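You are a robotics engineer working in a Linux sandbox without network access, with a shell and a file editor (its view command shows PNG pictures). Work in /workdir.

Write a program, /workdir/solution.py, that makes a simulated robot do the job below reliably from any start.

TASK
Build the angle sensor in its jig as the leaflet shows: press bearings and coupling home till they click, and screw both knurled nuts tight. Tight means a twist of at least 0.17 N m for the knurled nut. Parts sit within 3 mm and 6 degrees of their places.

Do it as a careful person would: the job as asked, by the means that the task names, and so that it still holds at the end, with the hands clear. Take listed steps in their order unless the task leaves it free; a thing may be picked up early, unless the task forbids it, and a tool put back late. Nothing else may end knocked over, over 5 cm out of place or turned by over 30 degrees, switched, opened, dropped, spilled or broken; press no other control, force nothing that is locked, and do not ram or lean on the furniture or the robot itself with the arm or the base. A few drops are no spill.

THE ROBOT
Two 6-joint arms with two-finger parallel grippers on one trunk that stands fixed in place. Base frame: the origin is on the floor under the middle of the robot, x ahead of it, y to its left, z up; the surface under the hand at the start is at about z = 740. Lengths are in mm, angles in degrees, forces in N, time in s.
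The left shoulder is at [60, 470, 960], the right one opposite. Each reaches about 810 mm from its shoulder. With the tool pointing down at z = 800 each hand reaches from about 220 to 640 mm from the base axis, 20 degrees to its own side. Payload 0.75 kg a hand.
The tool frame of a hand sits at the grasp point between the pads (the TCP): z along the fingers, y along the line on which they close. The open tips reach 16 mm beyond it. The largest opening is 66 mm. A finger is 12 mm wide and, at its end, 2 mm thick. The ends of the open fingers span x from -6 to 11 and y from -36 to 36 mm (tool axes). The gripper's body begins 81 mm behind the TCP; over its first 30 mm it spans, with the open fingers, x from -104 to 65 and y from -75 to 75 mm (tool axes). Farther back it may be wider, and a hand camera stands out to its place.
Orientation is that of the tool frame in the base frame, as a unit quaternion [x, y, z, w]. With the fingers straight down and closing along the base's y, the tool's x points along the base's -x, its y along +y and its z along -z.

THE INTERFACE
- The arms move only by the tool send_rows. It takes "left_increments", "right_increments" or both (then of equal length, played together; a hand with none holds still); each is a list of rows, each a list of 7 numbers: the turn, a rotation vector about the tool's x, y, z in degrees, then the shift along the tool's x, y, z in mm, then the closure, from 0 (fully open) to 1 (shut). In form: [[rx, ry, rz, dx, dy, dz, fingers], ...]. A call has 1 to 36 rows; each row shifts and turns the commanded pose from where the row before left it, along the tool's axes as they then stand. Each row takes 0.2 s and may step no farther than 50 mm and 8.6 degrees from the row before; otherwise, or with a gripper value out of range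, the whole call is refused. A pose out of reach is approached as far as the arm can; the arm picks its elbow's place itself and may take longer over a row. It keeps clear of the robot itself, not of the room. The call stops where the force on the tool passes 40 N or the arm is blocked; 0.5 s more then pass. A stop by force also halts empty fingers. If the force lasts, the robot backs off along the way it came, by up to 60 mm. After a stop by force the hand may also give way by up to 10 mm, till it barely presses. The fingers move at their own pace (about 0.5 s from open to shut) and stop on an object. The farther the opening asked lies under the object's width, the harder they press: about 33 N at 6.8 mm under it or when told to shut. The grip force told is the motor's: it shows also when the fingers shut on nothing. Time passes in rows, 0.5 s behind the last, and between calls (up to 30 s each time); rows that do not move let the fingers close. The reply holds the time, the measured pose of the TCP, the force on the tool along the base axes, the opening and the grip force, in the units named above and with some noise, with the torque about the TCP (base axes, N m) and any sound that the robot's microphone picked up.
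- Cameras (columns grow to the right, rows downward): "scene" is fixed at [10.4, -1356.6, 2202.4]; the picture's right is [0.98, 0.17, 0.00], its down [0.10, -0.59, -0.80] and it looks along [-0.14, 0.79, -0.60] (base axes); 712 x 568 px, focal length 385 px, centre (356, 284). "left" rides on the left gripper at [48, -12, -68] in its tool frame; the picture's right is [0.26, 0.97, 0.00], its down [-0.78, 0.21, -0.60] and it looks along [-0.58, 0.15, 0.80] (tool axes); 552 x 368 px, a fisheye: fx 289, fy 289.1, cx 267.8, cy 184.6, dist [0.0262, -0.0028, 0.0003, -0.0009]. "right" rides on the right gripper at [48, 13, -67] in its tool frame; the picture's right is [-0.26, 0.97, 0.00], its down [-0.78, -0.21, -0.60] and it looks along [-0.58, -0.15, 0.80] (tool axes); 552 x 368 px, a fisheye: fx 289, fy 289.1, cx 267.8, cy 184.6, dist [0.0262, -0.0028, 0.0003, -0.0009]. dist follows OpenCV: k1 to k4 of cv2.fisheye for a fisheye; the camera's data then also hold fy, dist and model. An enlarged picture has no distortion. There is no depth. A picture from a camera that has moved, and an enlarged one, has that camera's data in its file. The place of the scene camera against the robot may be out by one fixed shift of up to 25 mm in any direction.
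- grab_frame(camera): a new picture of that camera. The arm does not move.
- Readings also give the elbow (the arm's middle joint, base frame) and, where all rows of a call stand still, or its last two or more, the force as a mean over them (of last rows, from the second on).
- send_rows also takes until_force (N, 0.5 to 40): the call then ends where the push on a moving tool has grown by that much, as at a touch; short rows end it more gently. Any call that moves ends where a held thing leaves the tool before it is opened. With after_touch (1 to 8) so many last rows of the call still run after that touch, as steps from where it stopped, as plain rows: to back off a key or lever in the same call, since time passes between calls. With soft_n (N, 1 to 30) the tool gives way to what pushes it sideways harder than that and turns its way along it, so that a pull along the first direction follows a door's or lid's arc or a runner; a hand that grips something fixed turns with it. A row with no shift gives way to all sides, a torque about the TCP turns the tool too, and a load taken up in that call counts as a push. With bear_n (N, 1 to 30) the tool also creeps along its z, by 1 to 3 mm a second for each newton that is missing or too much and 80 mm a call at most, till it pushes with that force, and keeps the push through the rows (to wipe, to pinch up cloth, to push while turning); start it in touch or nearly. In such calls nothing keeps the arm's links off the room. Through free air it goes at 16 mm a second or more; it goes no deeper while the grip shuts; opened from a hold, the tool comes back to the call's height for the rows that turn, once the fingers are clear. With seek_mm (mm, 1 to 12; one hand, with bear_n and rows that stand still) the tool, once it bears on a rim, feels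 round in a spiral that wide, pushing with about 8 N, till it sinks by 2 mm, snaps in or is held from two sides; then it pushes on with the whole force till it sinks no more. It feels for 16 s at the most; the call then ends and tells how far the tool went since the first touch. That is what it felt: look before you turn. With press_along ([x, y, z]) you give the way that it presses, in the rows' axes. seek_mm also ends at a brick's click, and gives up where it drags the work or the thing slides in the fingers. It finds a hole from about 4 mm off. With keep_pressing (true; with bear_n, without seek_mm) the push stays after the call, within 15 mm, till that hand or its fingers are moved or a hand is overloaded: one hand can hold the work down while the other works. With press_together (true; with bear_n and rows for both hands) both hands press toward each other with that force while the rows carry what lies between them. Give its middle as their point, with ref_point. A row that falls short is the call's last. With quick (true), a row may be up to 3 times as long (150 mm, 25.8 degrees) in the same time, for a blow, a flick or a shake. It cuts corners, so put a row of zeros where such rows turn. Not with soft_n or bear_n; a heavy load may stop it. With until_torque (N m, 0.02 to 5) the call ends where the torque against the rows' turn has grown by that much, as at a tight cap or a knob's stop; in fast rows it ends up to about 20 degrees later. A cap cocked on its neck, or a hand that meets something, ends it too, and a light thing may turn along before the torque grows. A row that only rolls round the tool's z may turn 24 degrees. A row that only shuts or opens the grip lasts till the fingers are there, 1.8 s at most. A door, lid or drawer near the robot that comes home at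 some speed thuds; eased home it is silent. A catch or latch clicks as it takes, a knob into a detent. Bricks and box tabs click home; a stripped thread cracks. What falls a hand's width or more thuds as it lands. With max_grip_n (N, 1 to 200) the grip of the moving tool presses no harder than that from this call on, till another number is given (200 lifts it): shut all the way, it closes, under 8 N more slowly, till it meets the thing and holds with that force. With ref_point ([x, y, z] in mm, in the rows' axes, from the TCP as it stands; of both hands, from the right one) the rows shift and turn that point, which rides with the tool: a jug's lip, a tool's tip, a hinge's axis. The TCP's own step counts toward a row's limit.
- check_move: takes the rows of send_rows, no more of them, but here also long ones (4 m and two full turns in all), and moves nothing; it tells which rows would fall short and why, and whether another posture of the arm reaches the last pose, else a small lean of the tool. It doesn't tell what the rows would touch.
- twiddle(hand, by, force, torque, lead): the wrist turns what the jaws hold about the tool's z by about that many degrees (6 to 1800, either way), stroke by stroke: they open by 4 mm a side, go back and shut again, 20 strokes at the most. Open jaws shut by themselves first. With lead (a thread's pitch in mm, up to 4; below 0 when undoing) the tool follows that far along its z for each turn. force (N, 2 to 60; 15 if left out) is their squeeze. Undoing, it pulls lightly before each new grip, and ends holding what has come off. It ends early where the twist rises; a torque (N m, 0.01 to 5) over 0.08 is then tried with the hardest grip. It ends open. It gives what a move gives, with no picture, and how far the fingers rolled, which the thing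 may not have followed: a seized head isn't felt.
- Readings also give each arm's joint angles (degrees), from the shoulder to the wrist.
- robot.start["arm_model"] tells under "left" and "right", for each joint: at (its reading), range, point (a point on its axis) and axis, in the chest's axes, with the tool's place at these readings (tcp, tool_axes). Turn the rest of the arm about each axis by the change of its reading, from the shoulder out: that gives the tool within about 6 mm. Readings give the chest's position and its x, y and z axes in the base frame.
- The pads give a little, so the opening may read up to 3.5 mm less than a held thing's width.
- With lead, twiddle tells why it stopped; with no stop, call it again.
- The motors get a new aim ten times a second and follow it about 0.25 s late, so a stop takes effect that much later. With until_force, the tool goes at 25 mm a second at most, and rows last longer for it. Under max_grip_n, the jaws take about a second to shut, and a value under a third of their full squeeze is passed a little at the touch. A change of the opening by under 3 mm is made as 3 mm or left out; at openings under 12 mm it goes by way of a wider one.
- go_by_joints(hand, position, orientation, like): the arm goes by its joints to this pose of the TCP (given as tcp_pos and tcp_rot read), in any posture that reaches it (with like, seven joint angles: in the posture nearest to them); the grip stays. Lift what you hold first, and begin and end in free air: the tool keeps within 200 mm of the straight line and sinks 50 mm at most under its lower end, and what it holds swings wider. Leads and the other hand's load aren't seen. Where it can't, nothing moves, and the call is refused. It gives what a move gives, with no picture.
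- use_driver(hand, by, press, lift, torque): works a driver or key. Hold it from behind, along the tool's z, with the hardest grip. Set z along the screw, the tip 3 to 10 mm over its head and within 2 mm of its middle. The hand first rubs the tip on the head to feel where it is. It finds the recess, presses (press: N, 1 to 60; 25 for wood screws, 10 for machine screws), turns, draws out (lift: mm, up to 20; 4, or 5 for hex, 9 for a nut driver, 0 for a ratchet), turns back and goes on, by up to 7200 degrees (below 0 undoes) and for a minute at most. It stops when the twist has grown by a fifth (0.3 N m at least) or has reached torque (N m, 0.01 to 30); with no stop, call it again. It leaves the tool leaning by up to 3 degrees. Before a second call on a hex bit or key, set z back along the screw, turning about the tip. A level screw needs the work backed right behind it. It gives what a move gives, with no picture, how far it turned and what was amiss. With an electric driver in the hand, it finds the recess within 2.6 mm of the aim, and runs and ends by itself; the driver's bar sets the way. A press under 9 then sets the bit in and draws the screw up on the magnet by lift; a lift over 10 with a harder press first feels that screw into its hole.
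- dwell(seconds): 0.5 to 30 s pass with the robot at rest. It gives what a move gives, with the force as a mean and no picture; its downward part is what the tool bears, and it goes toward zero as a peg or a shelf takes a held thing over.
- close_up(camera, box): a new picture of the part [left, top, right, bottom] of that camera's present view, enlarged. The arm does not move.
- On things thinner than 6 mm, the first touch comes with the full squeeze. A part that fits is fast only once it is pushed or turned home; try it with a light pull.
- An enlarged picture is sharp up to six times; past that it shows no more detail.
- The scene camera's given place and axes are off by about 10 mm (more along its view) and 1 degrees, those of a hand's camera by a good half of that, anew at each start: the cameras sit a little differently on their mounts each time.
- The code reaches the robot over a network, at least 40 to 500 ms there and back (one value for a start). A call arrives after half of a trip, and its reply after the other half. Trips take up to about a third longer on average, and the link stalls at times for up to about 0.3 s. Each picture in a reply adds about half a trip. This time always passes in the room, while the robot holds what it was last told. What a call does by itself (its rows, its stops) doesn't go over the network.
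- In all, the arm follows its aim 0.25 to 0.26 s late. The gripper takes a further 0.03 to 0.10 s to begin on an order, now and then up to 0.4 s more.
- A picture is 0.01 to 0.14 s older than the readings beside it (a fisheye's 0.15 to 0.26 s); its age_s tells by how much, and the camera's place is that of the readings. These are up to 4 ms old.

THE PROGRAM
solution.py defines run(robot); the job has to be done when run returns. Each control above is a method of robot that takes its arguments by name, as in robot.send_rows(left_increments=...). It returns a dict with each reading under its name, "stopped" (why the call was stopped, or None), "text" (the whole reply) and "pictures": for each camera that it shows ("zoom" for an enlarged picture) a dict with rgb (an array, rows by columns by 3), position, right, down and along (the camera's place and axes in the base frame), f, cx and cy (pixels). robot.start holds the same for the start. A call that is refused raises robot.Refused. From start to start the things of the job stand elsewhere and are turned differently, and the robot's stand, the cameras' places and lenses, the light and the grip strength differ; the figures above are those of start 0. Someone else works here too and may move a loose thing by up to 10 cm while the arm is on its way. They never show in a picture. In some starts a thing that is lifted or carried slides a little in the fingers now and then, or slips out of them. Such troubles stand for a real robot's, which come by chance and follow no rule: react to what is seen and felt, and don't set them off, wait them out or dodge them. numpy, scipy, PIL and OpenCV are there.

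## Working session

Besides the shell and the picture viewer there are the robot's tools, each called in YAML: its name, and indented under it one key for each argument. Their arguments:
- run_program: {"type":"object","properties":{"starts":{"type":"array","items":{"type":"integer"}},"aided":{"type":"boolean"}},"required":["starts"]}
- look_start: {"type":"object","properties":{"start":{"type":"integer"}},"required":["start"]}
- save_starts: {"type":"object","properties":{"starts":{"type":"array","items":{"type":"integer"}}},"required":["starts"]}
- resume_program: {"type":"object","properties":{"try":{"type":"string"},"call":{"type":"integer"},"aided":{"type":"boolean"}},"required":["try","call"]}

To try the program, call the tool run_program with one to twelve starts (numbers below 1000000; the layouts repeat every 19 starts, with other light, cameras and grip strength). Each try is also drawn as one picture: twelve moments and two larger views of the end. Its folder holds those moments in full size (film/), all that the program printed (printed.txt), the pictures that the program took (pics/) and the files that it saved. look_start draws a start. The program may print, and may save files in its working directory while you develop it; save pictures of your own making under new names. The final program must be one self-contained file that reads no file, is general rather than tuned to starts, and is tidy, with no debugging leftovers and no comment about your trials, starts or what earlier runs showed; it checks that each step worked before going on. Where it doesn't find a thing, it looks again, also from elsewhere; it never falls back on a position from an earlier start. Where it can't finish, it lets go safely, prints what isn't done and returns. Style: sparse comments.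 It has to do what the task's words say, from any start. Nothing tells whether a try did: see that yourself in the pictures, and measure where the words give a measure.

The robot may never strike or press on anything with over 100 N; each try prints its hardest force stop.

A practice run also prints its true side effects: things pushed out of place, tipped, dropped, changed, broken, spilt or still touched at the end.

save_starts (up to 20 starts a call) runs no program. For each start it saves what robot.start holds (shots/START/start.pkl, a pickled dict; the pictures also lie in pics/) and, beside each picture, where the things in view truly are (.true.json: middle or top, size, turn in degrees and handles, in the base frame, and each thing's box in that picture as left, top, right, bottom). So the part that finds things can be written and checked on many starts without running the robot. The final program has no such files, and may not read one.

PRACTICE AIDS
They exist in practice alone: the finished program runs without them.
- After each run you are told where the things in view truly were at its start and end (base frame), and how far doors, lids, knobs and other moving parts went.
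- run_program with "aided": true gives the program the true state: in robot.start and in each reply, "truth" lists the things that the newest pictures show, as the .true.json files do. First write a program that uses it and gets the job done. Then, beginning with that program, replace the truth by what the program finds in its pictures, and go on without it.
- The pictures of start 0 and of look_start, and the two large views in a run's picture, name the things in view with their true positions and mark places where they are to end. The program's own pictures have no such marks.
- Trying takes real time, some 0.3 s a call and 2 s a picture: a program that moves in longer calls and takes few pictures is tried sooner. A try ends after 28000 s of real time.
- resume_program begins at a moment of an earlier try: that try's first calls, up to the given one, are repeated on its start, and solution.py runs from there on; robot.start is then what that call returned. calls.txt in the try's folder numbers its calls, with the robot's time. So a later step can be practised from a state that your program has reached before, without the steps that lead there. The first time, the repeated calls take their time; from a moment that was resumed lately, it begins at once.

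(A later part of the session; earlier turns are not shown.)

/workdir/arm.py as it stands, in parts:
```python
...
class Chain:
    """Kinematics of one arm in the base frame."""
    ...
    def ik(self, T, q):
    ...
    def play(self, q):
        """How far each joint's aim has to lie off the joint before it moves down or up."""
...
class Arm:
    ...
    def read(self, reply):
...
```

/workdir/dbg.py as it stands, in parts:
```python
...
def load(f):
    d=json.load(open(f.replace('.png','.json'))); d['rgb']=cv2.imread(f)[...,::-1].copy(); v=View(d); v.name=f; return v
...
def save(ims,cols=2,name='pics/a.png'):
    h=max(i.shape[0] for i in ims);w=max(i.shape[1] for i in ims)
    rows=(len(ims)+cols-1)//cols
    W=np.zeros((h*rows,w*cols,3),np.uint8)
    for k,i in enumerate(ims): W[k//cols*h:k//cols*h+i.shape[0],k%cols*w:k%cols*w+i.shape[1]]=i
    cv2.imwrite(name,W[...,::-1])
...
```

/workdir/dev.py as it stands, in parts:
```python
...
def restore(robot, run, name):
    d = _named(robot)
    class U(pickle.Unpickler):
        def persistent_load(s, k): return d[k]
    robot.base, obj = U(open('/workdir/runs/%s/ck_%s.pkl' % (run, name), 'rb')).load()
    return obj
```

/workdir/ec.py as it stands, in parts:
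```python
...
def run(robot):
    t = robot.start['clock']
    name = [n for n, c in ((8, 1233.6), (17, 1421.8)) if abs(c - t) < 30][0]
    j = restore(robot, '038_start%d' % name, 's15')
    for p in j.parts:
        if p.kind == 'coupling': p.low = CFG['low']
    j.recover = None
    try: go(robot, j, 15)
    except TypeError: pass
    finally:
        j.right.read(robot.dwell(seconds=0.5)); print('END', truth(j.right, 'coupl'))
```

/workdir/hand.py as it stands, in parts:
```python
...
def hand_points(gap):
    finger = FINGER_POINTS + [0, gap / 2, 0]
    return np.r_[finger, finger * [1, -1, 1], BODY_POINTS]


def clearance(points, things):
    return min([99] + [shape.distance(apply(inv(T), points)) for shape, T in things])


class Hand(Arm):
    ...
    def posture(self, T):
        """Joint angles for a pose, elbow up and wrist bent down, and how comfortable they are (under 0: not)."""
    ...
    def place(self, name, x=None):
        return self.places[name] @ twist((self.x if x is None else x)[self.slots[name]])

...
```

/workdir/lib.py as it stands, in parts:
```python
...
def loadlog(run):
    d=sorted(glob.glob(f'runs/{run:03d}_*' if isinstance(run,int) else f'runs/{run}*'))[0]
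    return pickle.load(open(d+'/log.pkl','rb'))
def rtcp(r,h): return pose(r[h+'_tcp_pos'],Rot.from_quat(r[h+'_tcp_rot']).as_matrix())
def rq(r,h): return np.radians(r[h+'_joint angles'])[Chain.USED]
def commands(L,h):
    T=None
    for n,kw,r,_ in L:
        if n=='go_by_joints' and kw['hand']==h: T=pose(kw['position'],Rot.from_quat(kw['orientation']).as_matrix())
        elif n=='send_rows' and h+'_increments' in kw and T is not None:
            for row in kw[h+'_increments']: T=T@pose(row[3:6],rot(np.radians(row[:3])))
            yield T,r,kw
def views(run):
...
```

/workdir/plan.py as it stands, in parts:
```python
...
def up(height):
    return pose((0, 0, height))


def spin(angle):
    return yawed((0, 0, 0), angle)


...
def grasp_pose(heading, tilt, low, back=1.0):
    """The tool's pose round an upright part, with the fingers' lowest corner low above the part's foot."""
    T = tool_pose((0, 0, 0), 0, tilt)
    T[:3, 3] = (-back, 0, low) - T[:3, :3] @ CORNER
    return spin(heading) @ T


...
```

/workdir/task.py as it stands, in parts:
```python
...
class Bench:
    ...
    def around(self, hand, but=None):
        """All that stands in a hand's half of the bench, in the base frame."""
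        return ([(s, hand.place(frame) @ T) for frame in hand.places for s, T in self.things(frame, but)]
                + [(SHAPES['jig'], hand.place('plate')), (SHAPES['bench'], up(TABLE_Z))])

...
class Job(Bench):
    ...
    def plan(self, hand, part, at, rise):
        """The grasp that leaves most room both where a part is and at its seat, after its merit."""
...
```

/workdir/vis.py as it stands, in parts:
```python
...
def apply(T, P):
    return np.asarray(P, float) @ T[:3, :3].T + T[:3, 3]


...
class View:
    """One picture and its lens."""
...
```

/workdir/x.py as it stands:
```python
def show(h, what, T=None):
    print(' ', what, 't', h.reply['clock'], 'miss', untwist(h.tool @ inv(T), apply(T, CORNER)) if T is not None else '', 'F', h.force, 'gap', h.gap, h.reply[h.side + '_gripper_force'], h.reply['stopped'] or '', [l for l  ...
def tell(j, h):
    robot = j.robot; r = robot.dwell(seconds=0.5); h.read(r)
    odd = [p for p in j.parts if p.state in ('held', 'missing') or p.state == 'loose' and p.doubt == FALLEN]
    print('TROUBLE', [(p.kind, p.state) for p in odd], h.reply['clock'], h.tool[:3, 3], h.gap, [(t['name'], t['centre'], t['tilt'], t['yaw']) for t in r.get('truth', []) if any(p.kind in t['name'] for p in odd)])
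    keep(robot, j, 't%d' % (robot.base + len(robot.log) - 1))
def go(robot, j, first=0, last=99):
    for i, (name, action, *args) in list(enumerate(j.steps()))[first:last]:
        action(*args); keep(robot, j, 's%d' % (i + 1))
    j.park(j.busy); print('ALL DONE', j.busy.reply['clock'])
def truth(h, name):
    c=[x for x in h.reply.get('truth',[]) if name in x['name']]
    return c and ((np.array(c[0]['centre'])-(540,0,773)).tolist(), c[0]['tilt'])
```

```bash
cd /workdir; cat > aimchk.py <<'E'
from lib import *
import sys
def trace(run,h):
    L=loadlog(run); ch=Chain(L[0][2],h); idx={id(x[2]):i for i,x in enumerate(L)}
    for T,r,kw in commands(L,h):
        q=ch.ik(rtcp(r,h),rq(r,h)); a=ch.ik(T,q); lo,hi=ch.play(q)
        yield idx[id(r)],r,kw,np.degrees(a-q-(lo+hi)/2)
if __name__=='__main__':
  for run in sys.argv[1:]:
    for h in 'left','right':
        last=0;out=[]
        for i,r,kw,d in trace(run,h):
            m=np.abs(d*[1,.3,.6,1,1,1]).max()
            if m>2.5 and last<=2.5: out.append((i,round(m,1),bool(r['stopped'])))
            last=m
        print(run,h,out[:12])
E
python3 - <<'E'
from aimchk import *
for i,r,kw,d in trace('038_start9','right'):
    if i<=231: print(i,len(kw['right_increments']),r['clock'],r['right_joint angles'],d,r['stopped'])
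L=loadlog('038_start9'); print(L[231][2]['text']); print(np.array(L[231][1]['right_increments']))
E
python3 aimchk.py 038_start{6,7,8,9,10,11,12,13,14,15,16,17}
```

```text
2 3 2.2 [28.5, 7.9, 0.0, 88.6, -0.1, 83.5, 18.6] [-0.16 -0.98  0.48  0.28 -0.2  -0.27] None
5 10 8.3 [44.5, 22.9, 0.0, 80.6, -2.1, 60.4, 0.3] [ 0.13  1.24 -0.75  0.07  0.01 -0.41] None
8 9 11.9 [52.7, 33.7, 0.0, 74.7, -21.6, 48.2, 40.8] [  4.34   9.97  -9.32 -12.91   1.69  22.47] None
11 13 16.5 [30.8, 44.6, 0.0, 56.6, 29.7, 68.5, -67.6] [  3.41  -2.47  11.94   1.5  -20.11   5.41] None
14 21 22.7 [20.6, 7.2, 0.0, 92.6, -0.6, 69.8, -5.9] [ 10.12  -8.78  19.77  -6.05 -16.94  25.07] None
231 21 365.2 [31.6, 40.3, 0.0, 70.1, -31.9, 43.6, 50.9] [  4.35   0.67   7.82 -15.34  -1.31  29.19] None
clock: 365.2
left_tcp_pos: [394.0, 291.0, 958.3]
left_tcp_rot: [0.13, 0.983, -0.013, 0.127]
left_contact_force: [2.2, -1.3, -0.4]
left_torque: [-0.02, -0.09, -0.02]
left_grip_width: 31.2
left_gripper_force: 0.1
left_joint angles: [30.4, -1.6, 0.0, 113.1, -5.2, 54.5, 17.8]
left_elbow: [104.1, 444.0, 1261.9]
right_tcp_pos: [622.1, -209.3, 885.9]
right_tcp_rot: [0.008, 0.949, -0.029, 0.314]
right_contact_force: [-0.8, -0.6, 1.0]
right_torque: [0.03, -0.05, 0.03]
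right_grip_width: 24.3
right_gripper_force: 0.0
right_joint angles: [31.6, 40.3, 0.0, 70.1, -31.9, 43.6, 50.9]
right_elbow: [264.0, -344.0, 1150.1]
right joints allow a turn about the tool's z of: [120.0, -220.0]
chest position: [-0.1, 0.0, 960.0]
chest axes: [[1.0, 0.0, 0.0], [0.0, 1.0, 0.0], [0.0, 0.0, 1.0]]
[[ -0.8    3.23  -5.98 -28.39 -21.03 -11.37   0.63]
 [ -0.8    3.23  -5.98 -25.36 -23.66 -13.2    0.63]
 [  0.     0.     0.     0.     0.     0.     0.63]
 [  2.62  -0.25   3.33 -12.08  -2.17  15.4    0.63]
 [  2.42  -0.96   3.3  -10.22  -1.13   9.92   0.63]
 [  2.24  -1.23   3.19 -10.14   0.59   9.93   0.63]
 [  2.03  -1.47   3.08  -9.85   2.28   9.9    0.63]
 [  1.79  -1.69   2.98  -9.35   3.92   9.84   0.63]
 [  1.53  -1.87   2.88  -8.65   5.5    9.73   0.63]
 [  1.25  -2.02   2.79  -7.78   6.97   9.6    0.63]
 [  0.95  -2.13   2.7   -6.73   8.34   9.44   0.63]
 [  0.64  -2.2    2.61  -5.52   9.57   9.24   0.63]
 [  0.32  -2.23   2.54  -4.18  10.65   9.02   0.63]
 [  0.01  -2.22   2.46  -2.73  11.58   8.78   0.63]
 [ -0.3   -2.18   2.39  -1.17  12.33   8.53   0.63]
 [ -0.6   -2.09   2.33   0.46  12.91   8.25   0.63]
 [ -0.89  -1.97   2.27   2.15  13.3    7.96   0.63]
 [ -1.15  -1.81   2.22   3.87  13.51   7.67   0.63]
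 [  0.39   0.58  -0.41  12.84  -3.19  10.19   0.63]
 [ -0.05   0.08  -0.03   7.76  -0.15   8.32   0.63]
 [  0.     0.     0.     0.     0.     0.     0.63]]
038_start6 left []
038_start6 right []
038_start7 left []
038_start7 right []
038_start8 left []
038_start8 right [(818, np.float64(48.8), True)]
038_start9 left []
038_start9 right [(8, np.float64(22.5), False)]
038_start10 left [(73, np.float64(147.4), True)]
038_start10 right []
038_start11 left []
038_start11 right [(260, np.float64(87.1), True)]
038_start12 left []
038_start12 right [(312, np.float64(69.7), True), (882, np.float64(2.8), False)]
038_start13 left []
038_start13 right []
038_start14 left []
038_start14 right []
038_start15 left []
038_start15 right []
038_start16 left []
038_start16 right [(739, np.float64(47.9), True)]
038_start17 left []
038_start17 right []
```

```bash
cd /workdir; python3 - <<'E'
from aimchk import *
L=loadlog('038_start9'); print(L[8][2]['text']); print(np.array(L[8][1]['right_increments'])); print([k for k in L[8][2]]); print(L[11][2]['text'][:200])
import collections,re
c=collections.Counter()
for s in range(6,18):
    for i,x in enumerate(loadlog('038_start%d'%s)):
        for l in x[2].get('text','').split('\n'):
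            if not re.match(r'(clock|left_|right_|chest|(left|right) joints allow|heard)',l): c[re.sub(r'[-\d.]+','N',l)[:230]]+=1
for k,v in c.most_common(): print(v,k)
E
python3 -c "
import pickle
for s in range(19):
    r=pickle.load(open('/workdir/shots/%d/start.pkl'%s,'rb')); print(s,r['left_tcp_pos'],r['right_tcp_pos'])"
```

```text
clock: 11.9
left_tcp_pos: [349.7, 53.9, 960.0]
left_tcp_rot: [-0.001, 1.0, 0.005, -0.004]
left_contact_force: [-0.5, 0.3, 0.3]
left_torque: [-0.04, -0.08, -0.06]
left_grip_width: 66.1
left_gripper_force: 0.1
left_joint angles: [55.1, 32.3, 0.0, 61.9, 0.1, 86.6, 55.2]
left_elbow: [180.0, 297.1, 1181.8]
right_tcp_pos: [457.2, -38.8, 908.9]
right_tcp_rot: [-0.194, 0.947, 0.035, 0.255]
right_contact_force: [-3.6, -4.4, 0.0]
right_torque: [-0.06, 0.09, -0.04]
right_grip_width: 66.1
right_gripper_force: 0.2
right_joint angles: [52.7, 33.7, 0.0, 74.7, -21.6, 48.2, 40.8]
right_elbow: [190.9, -298.0, 1177.0]
right hand out of reach, approached as far as the arm can: row 6 (row 6: the arm would meet the other arm; short by 7.0 mm and 2.0 degrees)
right joints allow a turn about the tool's z of: [130.0, -210.0]
chest position: [-0.1, 0.0, 960.0]
chest axes: [[1.0, 0.0, 0.0], [0.0, 1.0, 0.0], [0.0, 0.0, 1.0]]
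[[  0.07  -0.1    0.15   0.23   0.04   0.16   0.  ]
 [  1.89  -2.83   4.4  -11.14   8.11  12.53   0.  ]
 [  1.86  -2.83   4.4   -9.89   9.42  12.67   0.  ]
 [  1.85  -2.8    4.41  -8.42  10.6   12.82   0.  ]
 [  1.84  -2.77   4.41  -6.85  11.62  12.87   0.  ]
 [  1.86  -2.74   4.42  -5.22  12.45  12.81   0.  ]
 [  2.17  -2.5    4.44  -2.78  12.16  12.66   0.  ]
 [  1.94  -2.74   4.47  -2.07  13.58  12.3    0.  ]
 [  0.     0.     0.     0.     0.     0.     0.  ]]
['stopped', 'text', 'clock', 'left_tcp_pos', 'left_tcp_rot', 'left_contact_force', 'left_torque', 'left_grip_width', 'left_gripper_force', 'left_joint angles', 'left_elbow', 'right_tcp_pos', 'right_tcp_rot', 'right_contact_force', 'right_torque', 'right_grip_width', 'right_gripper_force', 'right_joint angles', 'right_elbow', 'right hand out of reach, approached as far as the arm can', "right joints allow a turn about the tool's z of", 'chest position', 'chest axes', 'truth', 'pictures']
clock: 16.5
left_tcp_pos: [349.7, 53.9, 960.0]
left_tcp_rot: [-0.001, 1.0, 0.005, -0.004]
left_contact_force: [-0.2, 0.6, 0.4]
left_torque: [-0.03, -0.05, 0.01]
left_grip_width: 66.1
left_gripper_forc
1704 taken
629 head pan, tilt: [N, N]
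42 stops so far: N
5 stopped in row N (right hand): the held thing left the tool; the commanded pose is now the measured one
3 stopped in row N (left hand): the held thing left the tool; the commanded pose is now the measured one
1 right hand out of reach, approached as far as the arm can: row N (row N: the arm would meet the other arm; short by N mm and N degrees)
1 stopped in row N (right hand): the arm was blocked; the commanded pose is now the measured one
0 [278.1, 83.6, 1077.3] [378.7, -280.0, 1010.4]
1 [285.8, 51.4, 1072.4] [359.3, -214.6, 1064.9]
2 [345.4, 77.6, 1001.6] [459.2, -306.0, 988.5]
3 [395.9, 134.9, 960.4] [392.8, -212.7, 990.8]
4 [344.0, 84.2, 1020.0] [348.5, -232.4, 1090.8]
5 [345.2, 79.8, 1008.6] [341.0, -242.7, 1075.3]
6 [285.0, 55.8, 1075.7] [451.5, -257.7, 981.6]
7 [343.4, 87.4, 1008.9] [339.1, -245.2, 1039.8]
8 [285.0, 56.3, 1085.1] [448.3, -347.1, 982.9]
9 [349.8, 53.9, 959.6] [387.0, -235.6, 1004.4]
10 [347.6, 67.0, 980.3] [408.7, -340.0, 996.0]
11 [342.4, 90.9, 1025.0] [404.5, -280.3, 1043.1]
12 [346.0, 72.7, 996.9] [365.2, -203.9, 993.8]
13 [279.6, 77.5, 1062.7] [421.3, -261.9, 1022.0]
14 [343.7, 84.4, 1028.7] [362.2, -208.4, 994.1]
15 [349.9, 57.5, 1026.5] [342.9, -240.0, 1064.8]
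16 [356.4, 679.5, 1013.5] [368.9, -263.5, 1037.5]
17 [284.0, 57.7, 1066.9] [413.3, -267.2, 1040.2]
18 [345.3, 78.6, 1000.1] [448.7, -379.4, 1013.5]
```

```bash
cd /workdir; cat t9.py | head -30; cat > off.py <<'E'
import sys,pickle,glob,os
src=''.join(open(f).read() for f in 'vis.py parts.py arm.py hand.py plan.py dev.py x.py task.py'.split())
exec(src)
import dbg
class R:
    base=0; log=[0]
    def note(s,**k): pass
def loadj(run,name): return restore(R(),run,name)
def loadlog(run): return pickle.load(open(glob.glob('runs/%s*'%run)[0]+'/log.pkl','rb'))
def pics(run):
    d=glob.glob('runs/%s'%run)[0]; L=loadlog(run); out={}
    files=sorted((f for f in glob.glob(d+'/pics/*.png') if '/000_' not in f),key=lambda f:int(f.split('/')[-1].split('_')[0]))
    for i,(n,kw,r,c) in enumerate(L):
        if 'left_tcp_pos' in r: last=r
        if n in('grab_frame','close_up'): out[i]=(files[len(out)],kw['camera'],last,r,c)
    return out
def viewof(entry,j):
    f,side,last,r,c=entry; h=getattr(j,side); h.read(last)
    p=dict(r['pictures'][side if side in r['pictures'] else 'zoom']); p['rgb']=cv2.imread(f)[...,::-1].copy(); v=View(p); v.q=h.q
    return h,v
E
python3 - <<'E'
exec(open('off.py').read())
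j=loadj('038_start12','s0'); h=j.left
for tilt in (30,35):
  for low in (3.5,2.5):
    g=grasp_pose(0,tilt,low); pl=h.place('plate')@up(2.2)
    for hd in range(-100,-10,5):
        T=pl@spin(hd)@g
        if h.posture(T)[1]>-3: print(tilt,low,hd,'%.1f'%h.posture(T)[1],['%.1f'%clearance(apply(T,hand_points(gap)),j.around(h)) for gap in (33,35)],end=' | ')
    print()
E
```

```text
exec(open('/workdir/solution.py').read())
import json,glob
from lib import views
# replay the survey of an earlier try offline
class Replay:
    Refused=Exception
    def __init__(s,run):
        s.L,V=views(run); s.V={v.i:v for v in V}; s.i=0; s.start=pickle.load(open('shots/%s/start.pkl'%run.split('start')[1],'rb'))
    def __getattr__(s,name):
        def call(**kw):
            while True:
                s.i+=1
                if s.L[s.i][0]==name and all(k in s.L[s.i][1] for k in kw): break
            r=dict(s.L[s.i][2])
            if s.i in s.V: r['pictures']={k:dict(p,rgb=s.V[s.i].rgb) for k,p in r['pictures'].items()}
            return r
        return call
for run in ('037_start2','037_start3','037_start4','037_start5'):
    R=Logged(Replay(run)); j=Job(R)
    for h in j.right,j.left: j.survey(j.use(h))
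    print([p.colour for p in j.parts][:6])
    t=time.time(); print(j.plan(j.left,j.parts[6],(0,0,1),23)[0],time.time()-t)
j.fit_bearing(0,[4],20)
30 3.5 -80 -0.8 ['-1.6', '-1.6'] | 30 3.5 -75 1.4 ['-2.6', '-2.6'] | 30 3.5 -70 2.8 ['-3.2', '-3.6'] | 30 3.5 -65 4.0 ['-4.0', '-4.6'] | 30 3.5 -60 4.8 ['-3.4', '-3.4'] | 30 3.5 -55 5.4 ['-4.0', '-4.6'] | 30 3.5 -50 5.8 ['-3.2', '-3.6'] | 30 3.5 -45 5.9 ['-2.6', '-2.6'] | 30 3.5 -40 5.8 ['-0.7', '-0.7'] | 30 3.5 -35 5.4 ['-0.7', '-0.7'] | 30 3.5 -30 4.8 ['0.9', '1.3'] | 30 3.5 -25 3.9 ['-0.7', '-0.7'] | 30 3.5 -20 2.7 ['-0.7', '-0.7'] | 30 3.5 -15 1.2 ['-2.6', '-2.6'] | 
30 2.5 -80 -0.8 ['-1.6', '-1.7'] | 30 2.5 -75 1.3 ['-2.7', '-2.7'] | 30 2.5 -70 2.7 ['-3.6', '-3.6'] | 30 2.5 -65 3.9 ['-4.0', '-4.6'] | 30 2.5 -60 4.7 ['-3.7', '-4.4'] | 30 2.5 -55 5.3 ['-4.0', '-4.6'] | 30 2.5 -50 5.7 ['-3.6', '-3.6'] | 30 2.5 -45 5.8 ['-2.7', '-2.7'] | 30 2.5 -40 5.6 ['-1.0', '-1.7'] | 30 2.5 -35 5.3 ['-1.0', '-1.1'] | 30 2.5 -30 4.7 ['0.9', '1.3'] | 30 2.5 -25 3.8 ['-1.0', '-1.1'] | 30 2.5 -20 2.6 ['-1.0', '-1.7'] | 30 2.5 -15 1.1 ['-2.7', '-2.7'] | 
35 3.5 -90 -2.6 ['-1.0', '-0.4'] | 35 3.5 -85 0.2 ['-2.8', '-2.9'] | 35 3.5 -80 2.5 ['-2.3', '-2.5'] | 35 3.5 -75 4.3 ['-4.1', '-4.4'] | 35 3.5 -70 5.7 ['-3.6', '-4.4'] | 35 3.5 -65 6.8 ['-3.9', '-4.2'] | 35 3.5 -60 7.7 ['-3.6', '-3.6'] | 35 3.5 -55 8.3 ['-3.9', '-4.2'] | 35 3.5 -50 8.3 ['-3.6', '-4.4'] | 35 3.5 -45 7.8 ['-4.1', '-4.4'] | 35 3.5 -40 8.3 ['-2.3', '-2.5'] | 35 3.5 -35 8.2 ['-2.8', '-2.9'] | 35 3.5 -30 7.6 ['-1.0', '-0.4'] | 35 3.5 -25 6.7 ['-2.8', '-2.9'] | 35 3.5 -20 5.6 ['-2.3', '-2.5'] | 35 3.5 -15 4.1 ['-4.1', '-4.4'] | 
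35 2.5 -90 -2.7 ['-1.0', '-0.5'] | 35 2.5 -85 0.1 ['-2.8', '-3.1'] | 35 2.5 -80 2.4 ['-2.3', '-2.5'] | 35 2.5 -75 4.1 ['-4.1', '-4.4'] | 35 2.5 -70 5.6 ['-4.1', '-4.4'] | 35 2.5 -65 6.7 ['-3.9', '-4.2'] | 35 2.5 -60 7.6 ['-3.7', '-4.6'] | 35 2.5 -55 8.2 ['-3.9', '-4.2'] | 35 2.5 -50 8.2 ['-4.1', '-4.4'] | 35 2.5 -45 7.7 ['-4.1', '-4.4'] | 35 2.5 -40 8.2 ['-2.3', '-2.5'] | 35 2.5 -35 8.1 ['-2.8', '-3.1'] | 35 2.5 -30 7.5 ['-1.0', '-0.5'] | 35 2.5 -25 6.6 ['-2.8', '-3.1'] | 35 2.5 -20 5.5 ['-2.3', '-2.5'] | 35 2.5 -15 4.0 ['-4.1', '-4.4'] | 
```

```bash
cd /workdir; cat > slips.py <<'E'
import pickle,glob,sys,numpy as np
for d in sorted(sum([glob.glob('runs/%s_*'%a) for a in sys.argv[1:]],[])):
    try: L=pickle.load(open(d+'/log.pkl','rb'))
    except Exception: continue
    for i,(n,kw,r,_) in enumerate(L):
        if r.get('stopped') and 'left the tool' in r['stopped']:
            h='left' if 'left hand' in r['stopped'] else 'right'
            k=i-1
            while h+'_tcp_pos' not in L[k][2]: k-=1
            p=np.array(L[k][2][h+'_tcp_pos']); T=L[k][2].get('truth',[])
            if not T: continue
            t=min(T,key=lambda t:np.linalg.norm(t['centre']-p))
            g=k
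            while L[g][2].get(h+'_gripper_force',99)>10: g-=1
            after=[[(x['centre'],x['tilt']) for x in L[m][2].get('truth',[]) if x['name']==t['name'] and x['centre'] not in [y['centre'] for y in T]] for m in (i,min(i+3,len(L)-1))]
            print(d[5:],i,t['name'],t['centre'],'held for %.1f'%(r['clock']-L[g+1][2]['clock']),r['stopped'][:18],'/',len(kw[h+'_increments']),'tcp',p,'->',r[h+'_tcp_pos'],'gap',r[h+'_grip_width'],after)
E
python3 slips.py 03{0,1,2,3,4,5,6,7,8} | cut -c1-300
```

```text
032_start1 22 knurled nut [540.0, -64.0, 817.0] held for 4.7 stopped in row 19  / 31 tcp [536.8 -62.5 832.2] -> [536.4, -52.0, 847.5] gap 0.0 [[], []]Traceback (most recent call last):
  File "/workdir/slips.py", line 16, in <module>
    print(d[5:],i,t['name'],t['centre'],'held for %.1f'%(r['clock']-L[g+1][2]['clock']),r['stopped'][:18],'/',len(kw[h+'_increments']),'tcp',p,'->',r[h+'_tcp_pos'],'gap',r[h+'_grip_width'],after)
                                                                    ~~~~~~~~~^^^^^^^^^
KeyError: 'clock'
```

```bash
cd /workdir; sed -i "s/while L\[g\]\[2\].get(h+'_gripper_force',99)>10: g-=1/while g>0 and L[g][2].get(h+'_gripper_force',99)>10: g-=1\n            while 'clock' not in L[g+1][2]: g+=1/" slips.py; python3 slips.py 03{5,6,7,8} | cut -c1-330
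```

```text
036_start1 122 knurled nut [540.0, -64.0, 817.0] held for 2.6 stopped in row 8 ( / 8 tcp [535.4 -57.8 837.4] -> [534.9, -53.4, 847.4] gap 0.0 [[], []]
036_start1 143 knurled nut [540.0, -64.0, 817.0] held for 0.0 stopped in row 6 ( / 8 tcp [539.1 -63.2 839.4] -> [537.0, -61.7, 840.2] gap 0.0 [[], []]
037_start4 352 bearing bridge [631.0, -320.0, 766.0] held for 6.7 stopped in row 7 ( / 17 tcp [ 627.1 -315.9  787.2] -> [627.7, -259.2, 887.6] gap 0.0 [[([629.0, -320.0, 752.0], 0)], [([629.0, -320.0, 752.0], 0)]]
038_start10 73 red coil [411.0, 262.0, 773.0] held for 5.4 stopped in row 8 ( / 36 tcp [418.4 265.2 797.7] -> [426.3, 251.6, 890.9] gap 0.0 [[([415.0, 286.0, 759.0], 90)], [([415.0, 286.0, 759.0], 90)]]
038_start11 260 sensor rotor [648.0, -213.0, 797.0] held for 4.4 stopped in row 5 ( / 24 tcp [ 643.6 -214.7  827.4] -> [643.5, -214.9, 902.9] gap 0.0 [[([647.0, -213.0, 784.0], 0)], [([647.0, -213.0, 784.0], 0)]]
038_start11 429 ball bearing [641.0, 267.0, 751.0] held for 2.3 stopped in row 5 ( / 5 tcp [638.2 272.6 768.9] -> [638.5, 272.4, 782.7] gap 0.0 [[([640.0, 267.0, 750.0], 0)], [([640.0, 267.0, 750.0], 0)]]
038_start12 312 sensor rotor [629.0, -210.0, 795.0] held for 5.4 stopped in row 7 ( / 23 tcp [ 627.8 -218.2  824.3] -> [616.8, -187.9, 908.4] gap 0.0 [[([629.0, -209.0, 784.0], 0)], [([629.0, -209.0, 784.0], 0)]]
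038_start7 42 ball bearing [642.0, 371.0, 765.0] held for 9.5 stopped in row 23  / 23 tcp [640.  371.1 780.3] -> [539.3, 2.3, 804.6] gap 0.0 [[([540.0, 0.0, 766.0], 0)], [([540.0, 0.0, 766.0], 0)]]
038_start8 818 shaft coupling [536.0, -1.0, 838.0] held for 16.3 stopped in row 16  / 29 tcp [536.   -7.2 846.6] -> [486.6, -159.0, 894.1] gap 0.0 [[([500.0, -169.0, 837.0], 5)], [([500.0, -169.0, 837.0], 5)]]
038_start9 295 sensor rotor [470.0, -33.0, 782.0] held for 23.0 stopped in row 3 ( / 7 tcp [474.7 -34.3 807.7] -> [448.3, -78.7, 799.6] gap 0.0 [[([435.0, -42.0, 772.0], 30)], [([435.0, -42.0, 772.0], 30)]]
```

```bash
cd /workdir; python3 - <<'E'
import pickle
L=pickle.load(open('runs/038_start10/log.pkl','rb'))
last=None
for i in range(470,530):
    n,kw,r,_=L[i]
    s=[(t['centre'],t['tilt']) for t in r.get('truth',[]) if 'nut' in t['name'] or 'parts holder' in t['name']]
    if n!='grab_frame' and n!='dwell': print(i,n,r.get('right_tcp_pos'),r.get('right_grip_width'),s if s!=last else '',(r.get('stopped') or '')[:20]); last=s
E
sed -n '596,640p' runs/038_start10/out.txt | grep -v 'see share 0.[0-3]' | cut -c1-150
```

```text
470 send_rows [393.0, -287.5, 967.4] 43.2 [([424.0, -324.0, 753.0], 0), ([415.0, -379.0, 753.0], 0), ([493.0, -303.0, 748.0], 0)] 
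471 send_rows [393.0, -287.5, 967.5] 43.2  
472 send_rows [418.1, -388.7, 817.9] 39.2  
475 send_rows [421.2, -386.9, 786.7] 39.2  
478 send_rows [421.4, -387.6, 772.9] 39.2 [] 
479 send_rows [421.5, -387.6, 773.2] 39.2  
480 send_rows [421.1, -387.4, 773.1] 23.2  
481 send_rows [420.1, -388.0, 788.8] 0.0  stopped in row 5 (ri
483 send_rows [417.9, -388.0, 845.2] 0.0  
484 go_by_joints [413.0, -387.9, 856.6] 0.0  
486 send_rows [413.2, -381.7, 908.4] 65.6  
489 send_rows [505.4, -246.1, 816.6] 39.6  
492 send_rows [510.0, -245.3, 785.7] 39.6  
495 send_rows [508.6, -244.8, 767.3] 39.6  
496 send_rows [511.7, -242.6, 770.6] 39.6  
497 send_rows [512.7, -241.9, 771.3] 25.2  
498 send_rows [508.0, -243.9, 779.7] 25.2  
501 send_rows [545.0, 54.0, 866.5] 24.8 [([357.0, -379.0, 747.0], 180), ([386.0, -381.0, 747.0], 0), ([513.0, 2.0, 838.0], 7)] 
509 send_rows [461.5, -258.2, 785.6] 24.8 [([355.0, -379.0, 747.0], 180), ([370.0, -401.0, 747.0], 2), ([470.0, -323.0, 759.0], 2)] 
512 send_rows [460.4, -255.5, 777.7] 24.8 [([355.0, -379.0, 747.0], 180), ([370.0, -401.0, 747.0], 5), ([469.0, -321.0, 757.0], 4)] 
513 send_rows [461.7, -255.5, 777.6] 24.8 [([355.0, -379.0, 747.0], 180), ([371.0, -401.0, 748.0], 8), ([471.0, -321.0, 758.0], 4)] 
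514 send_rows [462.1, -255.5, 777.4] 24.8 [([355.0, -379.0, 747.0], 180), ([372.0, -401.0, 748.0], 8), ([471.0, -321.0, 758.0], 4)] 
515 send_rows [462.9, -255.5, 777.0] 40.0 [([355.0, -379.0, 747.0], 180), ([372.0, -401.0, 747.0], 3), ([472.0, -322.0, 755.0], 4)] 
516 send_rows [462.4, -254.9, 806.8] 40.0  
518 send_rows [461.1, -260.5, 819.4] 40.0  
521 send_rows [465.0, -260.2, 793.2] 40.0  
524 send_rows [463.9, -261.2, 777.4] 40.0  
525 send_rows [464.1, -261.1, 777.4] 24.8  
526 send_rows [462.1, -261.6, 787.4] 24.8 [([355.0, -379.0, 747.0], 180), ([371.0, -401.0, 747.0], 0), ([470.0, -322.0, 761.0], 4)] 
529 send_rows [542.6, 53.7, 866.5] 24.8 [([355.0, -378.0, 747.0], 180), ([370.0, -398.0, 747.0], 0), ([511.0, 3.0, 838.0], 9)] 
== MOUNT nut None 686.4 470
plan nut 9.44 [ 418.64 -384.56  745.69] [-0.    0.71 -0.71]
plan nut 9.44 [ 428.08 -329.36  745.72] [ 0.36 -0.61 -0.71]
  sight kit tray share 0.71 odd 3.6 [ 0.6  -0.75 -0.59 -0.06 -0.09 -0.1 ] [0.12 0.25 0.16 0.1  0.09 0.1 ]
  see share 0.67 [-0.14 -0.05 -0.04 -0.01 -0.    0.  ] [0.12 0.27 0.19 0.1  0.1  2.  ]
  sight kit tray share 0.69 odd 6.3 [-0.22  0.23  0.71  0.14  0.05  0.05] [0.13 0.17 0.13 0.07 0.08 0.09]
  see share 0.71 [ 0.23  0.22  0.02 -0.   -0.   -0.  ] [0.11 0.32 0.16 0.1  0.1  2.  ]
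  down t 706.9 miss [ 0.63 -1.13  0.01 -0.07 -0.18 -0.22] F [-2.8  0.3  1.4] gap 39.2 0.0  []
  shut t 708.3 miss [ 0.16 -1.01 -0.1  -0.25  0.08 -0.02] F [0.46 0.34 0.09] gap 23.2 33.2  []
Once more, since stopped in row 5 (right hand): the held thing left the tool; the commanded pose is now the measured one
TROUBLE [('nut', 'missing')] 716.0 [ 411.71 -392.1   852.4 ] 0.0 []
CHECKPOINT t485 call 485
  sight kit tray share 0.73 odd 1.1 [-0.33  0.5  -0.01  0.08 -0.    0.13] [0.25 0.17 0.23 0.09 0.1  0.1 ]
  sight plate share 0.45 odd 0.1 [-0.21  0.11  0.   -0.    0.01 -0.07] [0.47 0.55 0.36 0.11 0.13 0.38]
  see share 0.56 [ 1.23 -0.22  0.13  0.36 -0.02 -0.  ] [1.29 1.2  1.27 2.71 2.65 5.  ]
  see share 0.54 [-2.73  0.34 -0.64  0.23 -1.02  0.01] [1.29 1.23 1.28 2.78 2.73 5.  ]
  see share 0.43 [-1.55  2.27 -0.68 -1.02 -0.78  0.  ] [1.24 1.16 1.3  3.33 3.37 5.  ]
found nut 0.5577930976919181 (array([ 509.87, -244.06,  746.13]), array([-0.  , -0.01,  1.  ]))
plan nut 8.99 [ 509.87 -244.06  746.13] [ 0.35  0.62 -0.7 ]
  sight kit tray share 0.71 odd 0.3 [-0.21  0.07 -0.01  0.03  0.04  0.01] [0.29 0.32 0.28 0.13 0.1  0.15]
  see share 0.49 [ 1.86  0.88 -1.71 -0.67  0.64  0.01] [0.75 0.89 0.78 1.14 1.23 5.  ]
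  sight kit tray share 0.62 odd 1.5 [ 0.07  0.26  0.12  0.04 -0.06 -0.03] [0.26 0.3  0.19 0.12 0.08 0.15]
  see share 0.61 [ 1.43  1.43 -2.03  0.28 -0.87  0.  ] [0.52 0.72 0.42 0.83 0.89 5.  ]
```

```bash
cd /workdir; grep -n 'found\|CHECKPOINT t' runs/03[78]_start*/out.txt | grep -B1 found | grep -v '^--' | sed 's/runs.//; s/out.txt//; s/array//g' | cut -c1-130; cat dbg.py | head -40
```

```text
037_start2/:254:found bridge [ 529.42 -293.45  746.06] 0.659268942104233
038_start10/:60:CHECKPOINT t77 call 77
038_start10/:95:found coil 0.23471528373232772 (([467.23, 207.53, 746.09]), ([ 0.01, -0.03,  1.  ]))
038_start10/:131:found coil 0.27132651659528356 (([468.76, 206.36, 745.81]), ([-0.01, -0.01,  1.  ]))
038_start10/:168:found coil 0.5970828891098294 (([427.23, 283.48, 758.42]), ([ 0.11,  0.99, -0.01]))
038_start10/:459:CHECKPOINT t352 call 352
038_start10/:479:found pillar 0.5458497022349679 (([549.73,  57.05, 760.11]), ([ 0.02, -0.01,  1.  ]))
038_start10/:607:CHECKPOINT t485 call 485
038_start10/:635:found nut 0.5577930976919181 (([ 509.87, -244.06,  746.13]), ([-0.  , -0.01,  1.  ]))
038_start11/:250:CHECKPOINT t264 call 264
038_start11/:286:found rotor 0.5643640393665358 (([ 650.21, -209.97,  746.36]), ([-0.01,  0.  ,  1.  ]))
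038_start11/:458:CHECKPOINT t433 call 433
038_start11/:478:found bearing 0.3029115260019563 (([798.  , 102.61, 754.98]), ([0.57, 0.82, 0.03]))
038_start11/:498:found bearing 0.7211691315590104 (([631.86, 269.01, 743.7 ]), ([-0.01, -0.  ,  1.  ]))
038_start12/:154:CHECKPOINT t184 call 184
038_start12/:187:found coil 0.6742462457188673 (([467.98, 247.92, 745.87]), ([-0.01,  0.01,  1.  ]))
038_start12/:324:CHECKPOINT t316 call 316
038_start12/:360:found rotor 0.4790266082401811 (([ 637.16, -215.05,  746.12]), ([-0.,  0.,  1.]))
038_start13/:24:CHECKPOINT t31 call 31
038_start13/:44:found bearing 0.3760823869421623 (([682.51, 343.97, 745.86]), ([0., 0., 1.]))
038_start13/:64:found bearing 0.737129822388348 (([634.29, 291.01, 745.86]), ([-0.01,  0.01,  1.  ]))
038_start15/:121:CHECKPOINT t137 call 137
038_start15/:157:found coil 0 False
038_start15/:192:found coil 0.6090149586169775 (([520.21, 285.83, 746.07]), ([-0.02, -0.  ,  1.  ]))
038_start15/:418:CHECKPOINT t360 call 360
038_start15/:438:found pillar 0.6174285866077905 (([538.34,  66.87, 760.07]), ([ 0.01, -0.01,  1.  ]))
038_start17/:85:CHECKPOINT t94 call 94
038_start17/:120:found coil 0.5736779894398757 (([587.68, 379.18, 745.86]), ([-0.01, -0.  ,  1.  ]))
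038_start6/:214:CHECKPOINT t206 call 206
038_start6/:250:found coil 0.673824371249278 (([582.43, 268.49, 745.93]), ([0.01, 0.  , 1.  ]))
038_start7/:30:CHECKPOINT t46 call 46
038_start7/:50:found bearing 0.4034070580611643 (([667.02, 353.63, 761.1 ]), ([0.93, 0.36, 0.01]))
038_start7/:70:found bearing 0.5460255435099047 (([557.62,  29.32, 775.26]), ([ 0.3 ,  0.95, -0.02]))
038_start8/:765:CHECKPOINT t822 call 822
038_start8/:793:found coupling 0.39875135649962284 (([578.67, -69.38, 772.07]), ([ 1.  , -0.  , -0.01]))
038_start8/:821:found coupling 0.34368571155733746 (([492.07, -72.76, 759.96]), ([ 0.13, -0.99, -0.01]))
038_start8/:849:found coupling 0.41002358336317857 (([546.82, -85.63, 759.79]), ([ 0.02, -1.  , -0.  ]))
038_start8/:877:found coupling 0.388267326998818 (([ 489.26, -168.78,  752.22]), ([ 0.95, -0.32,  0.01]))
038_start8/:905:found coupling 0.3116267386330116 (([596.  , -74.27, 759.78]), ([ 0.34, -0.94, -0.01]))
038_start8/:933:found coupling 0.45367330238723685 (([ 598.92, -103.32,  759.87]), ([-0.03,  1.  ,  0.05]))
038_start9/:53:CHECKPOINT t67 call 67
038_start9/:87:found coil 0.6420989536448379 (([471.36, 225.31, 745.76]), ([-0.01,  0.01,  1.  ]))
038_start9/:288:CHECKPOINT t246 call 246
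038_start9/:324:found rotor 0.5547314457542594 (([ 605.21, -221.19,  750.87]), ([-0.01,  0.  ,  1.  ]))
038_start9/:334:CHECKPOINT t265 call 265
038_start9/:370:found rotor 0.5190759968804514 (([ 605.66, -221.23,  750.2 ]), ([-0.01,  0.  ,  1.  ]))
038_start9/:386:CHECKPOINT t299 call 299
038_start9/:422:found rotor 0.4183168762671289 (([755.48, -84.46, 743.1 ]), ([0.56, 0.07, 0.82]))
038_start9/:458:found rotor 0.4262324538719681 (([446.09, -33.87, 742.43]), ([-0.45, -0.24,  0.86]))
from vis import *
import json,pickle,glob
np.set_printoptions(precision=2,suppress=True,linewidth=170)
def load(f):
    d=json.load(open(f.replace('.png','.json'))); d['rgb']=cv2.imread(f)[...,::-1].copy(); v=View(d); v.name=f; return v
def overlay(view,things,blockers=(),scale=2,color=(255,0,255),img=None,gamma=1):
    if img is None:
        img=cv2.resize(view.rgb,None,fx=scale,fy=scale,interpolation=cv2.INTER_CUBIC)
        if gamma!=1: img=(255*(img/255.)**gamma).astype(np.uint8)
    if not things: return img
    P,uv,n,w,_=seen_edges(view,things,blockers)
    for p in (uv+.5)*scale-.5: cv2.circle(img,tuple(np.rint(p*16).astype(int)),12,color,-1,cv2.LINE_AA,4)
    return img
def save(ims,cols=2,name='pics/a.png'):
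    h=max(i.shape[0] for i in ims);w=max(i.shape[1] for i in ims)
    rows=(len(ims)+cols-1)//cols
    W=np.zeros((h*rows,w*cols,3),np.uint8)
    for k,i in enumerate(ims): W[k//cols*h:k//cols*h+i.shape[0],k%cols*w:k%cols*w+i.shape[1]]=i
    cv2.imwrite(name,W[...,::-1])
def calib(make,p0,groups,Ts,blockers=None,spans=(6,4,3,3),centre=np.zeros(3),sp=None,posesp=None,per=None,T00=None):
    """make(p)->things; groups: list of lists of views; Ts: pose of things in camera frame"""
    keys=list(p0); p=np.array([p0[k] for k in keys],float); n=len(p); m=len(groups); Ts=list(Ts); pin=p.copy(); T0=list(Ts)
    mk=lambda p:make(dict(zip(keys,p)))
    if T00 is not None: T0=T00
    for span in spans:
        th0=mk(p); ths0=[mk(p+.001*e) for e in np.eye(n)]; rows=[]
        for gi,(g,T) in enumerate(zip(groups,Ts)):
            def pts(th): return np.concatenate([apply(T@B,s.edges(inv(T@B)[:3,3])[0]) for s,B in th])
            for v in g:
                th=per(th0,v) if per else th0; ths=[per(t,v) for t in ths0] if per else ths0
                PP=[pts(t) for t in ths]; N=len(pts(th))
                P,uv,nm,w,idx=seen_edges(v,[(s,T@B) for s,B in th],getattr(v,'block',()))
                if not len(P): continue
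                J=np.zeros((len(P),n+6*m)); loc=apply(inv(T),P)
                for k in range(n):
                    if len(PP[k])==N: J[:,k]=((v.project(PP[k][idx])-uv)*nm).sum(1)*1000
                for k,x in enumerate(np.eye(6)/100): J[:,n+6*gi+k]=((v.project(apply(T@twist(x,centre),loc))-uv)*nm).sum(1)*100
                rows.append((J,w,*edge_peaks(v,uv,nm,span)))
        J,wt,off,st=map(np.concatenate,zip(*rows)); x=np.zeros(n+6*m)
        W=np.diag(np.r_[[1/(sp or {}).get(k,3)**2 for k in keys],np.tile(1/np.array(posesp if posesp is not None else [30.]*6)**2,m)])
```

```bash
cd /workdir; python3 - <<'E'
from lib import *
ims=[]
for run,idx in (('038_start7',(49,52)),('038_start10',(488,80)),('038_start9',(302,305))):
    L,V=views(run)
    for i in idx:
        v=min(V,key=lambda v:abs(v.i-i)); ims.append(v.rgb)
save(ims,3)
E
```

```text
(no output)
```

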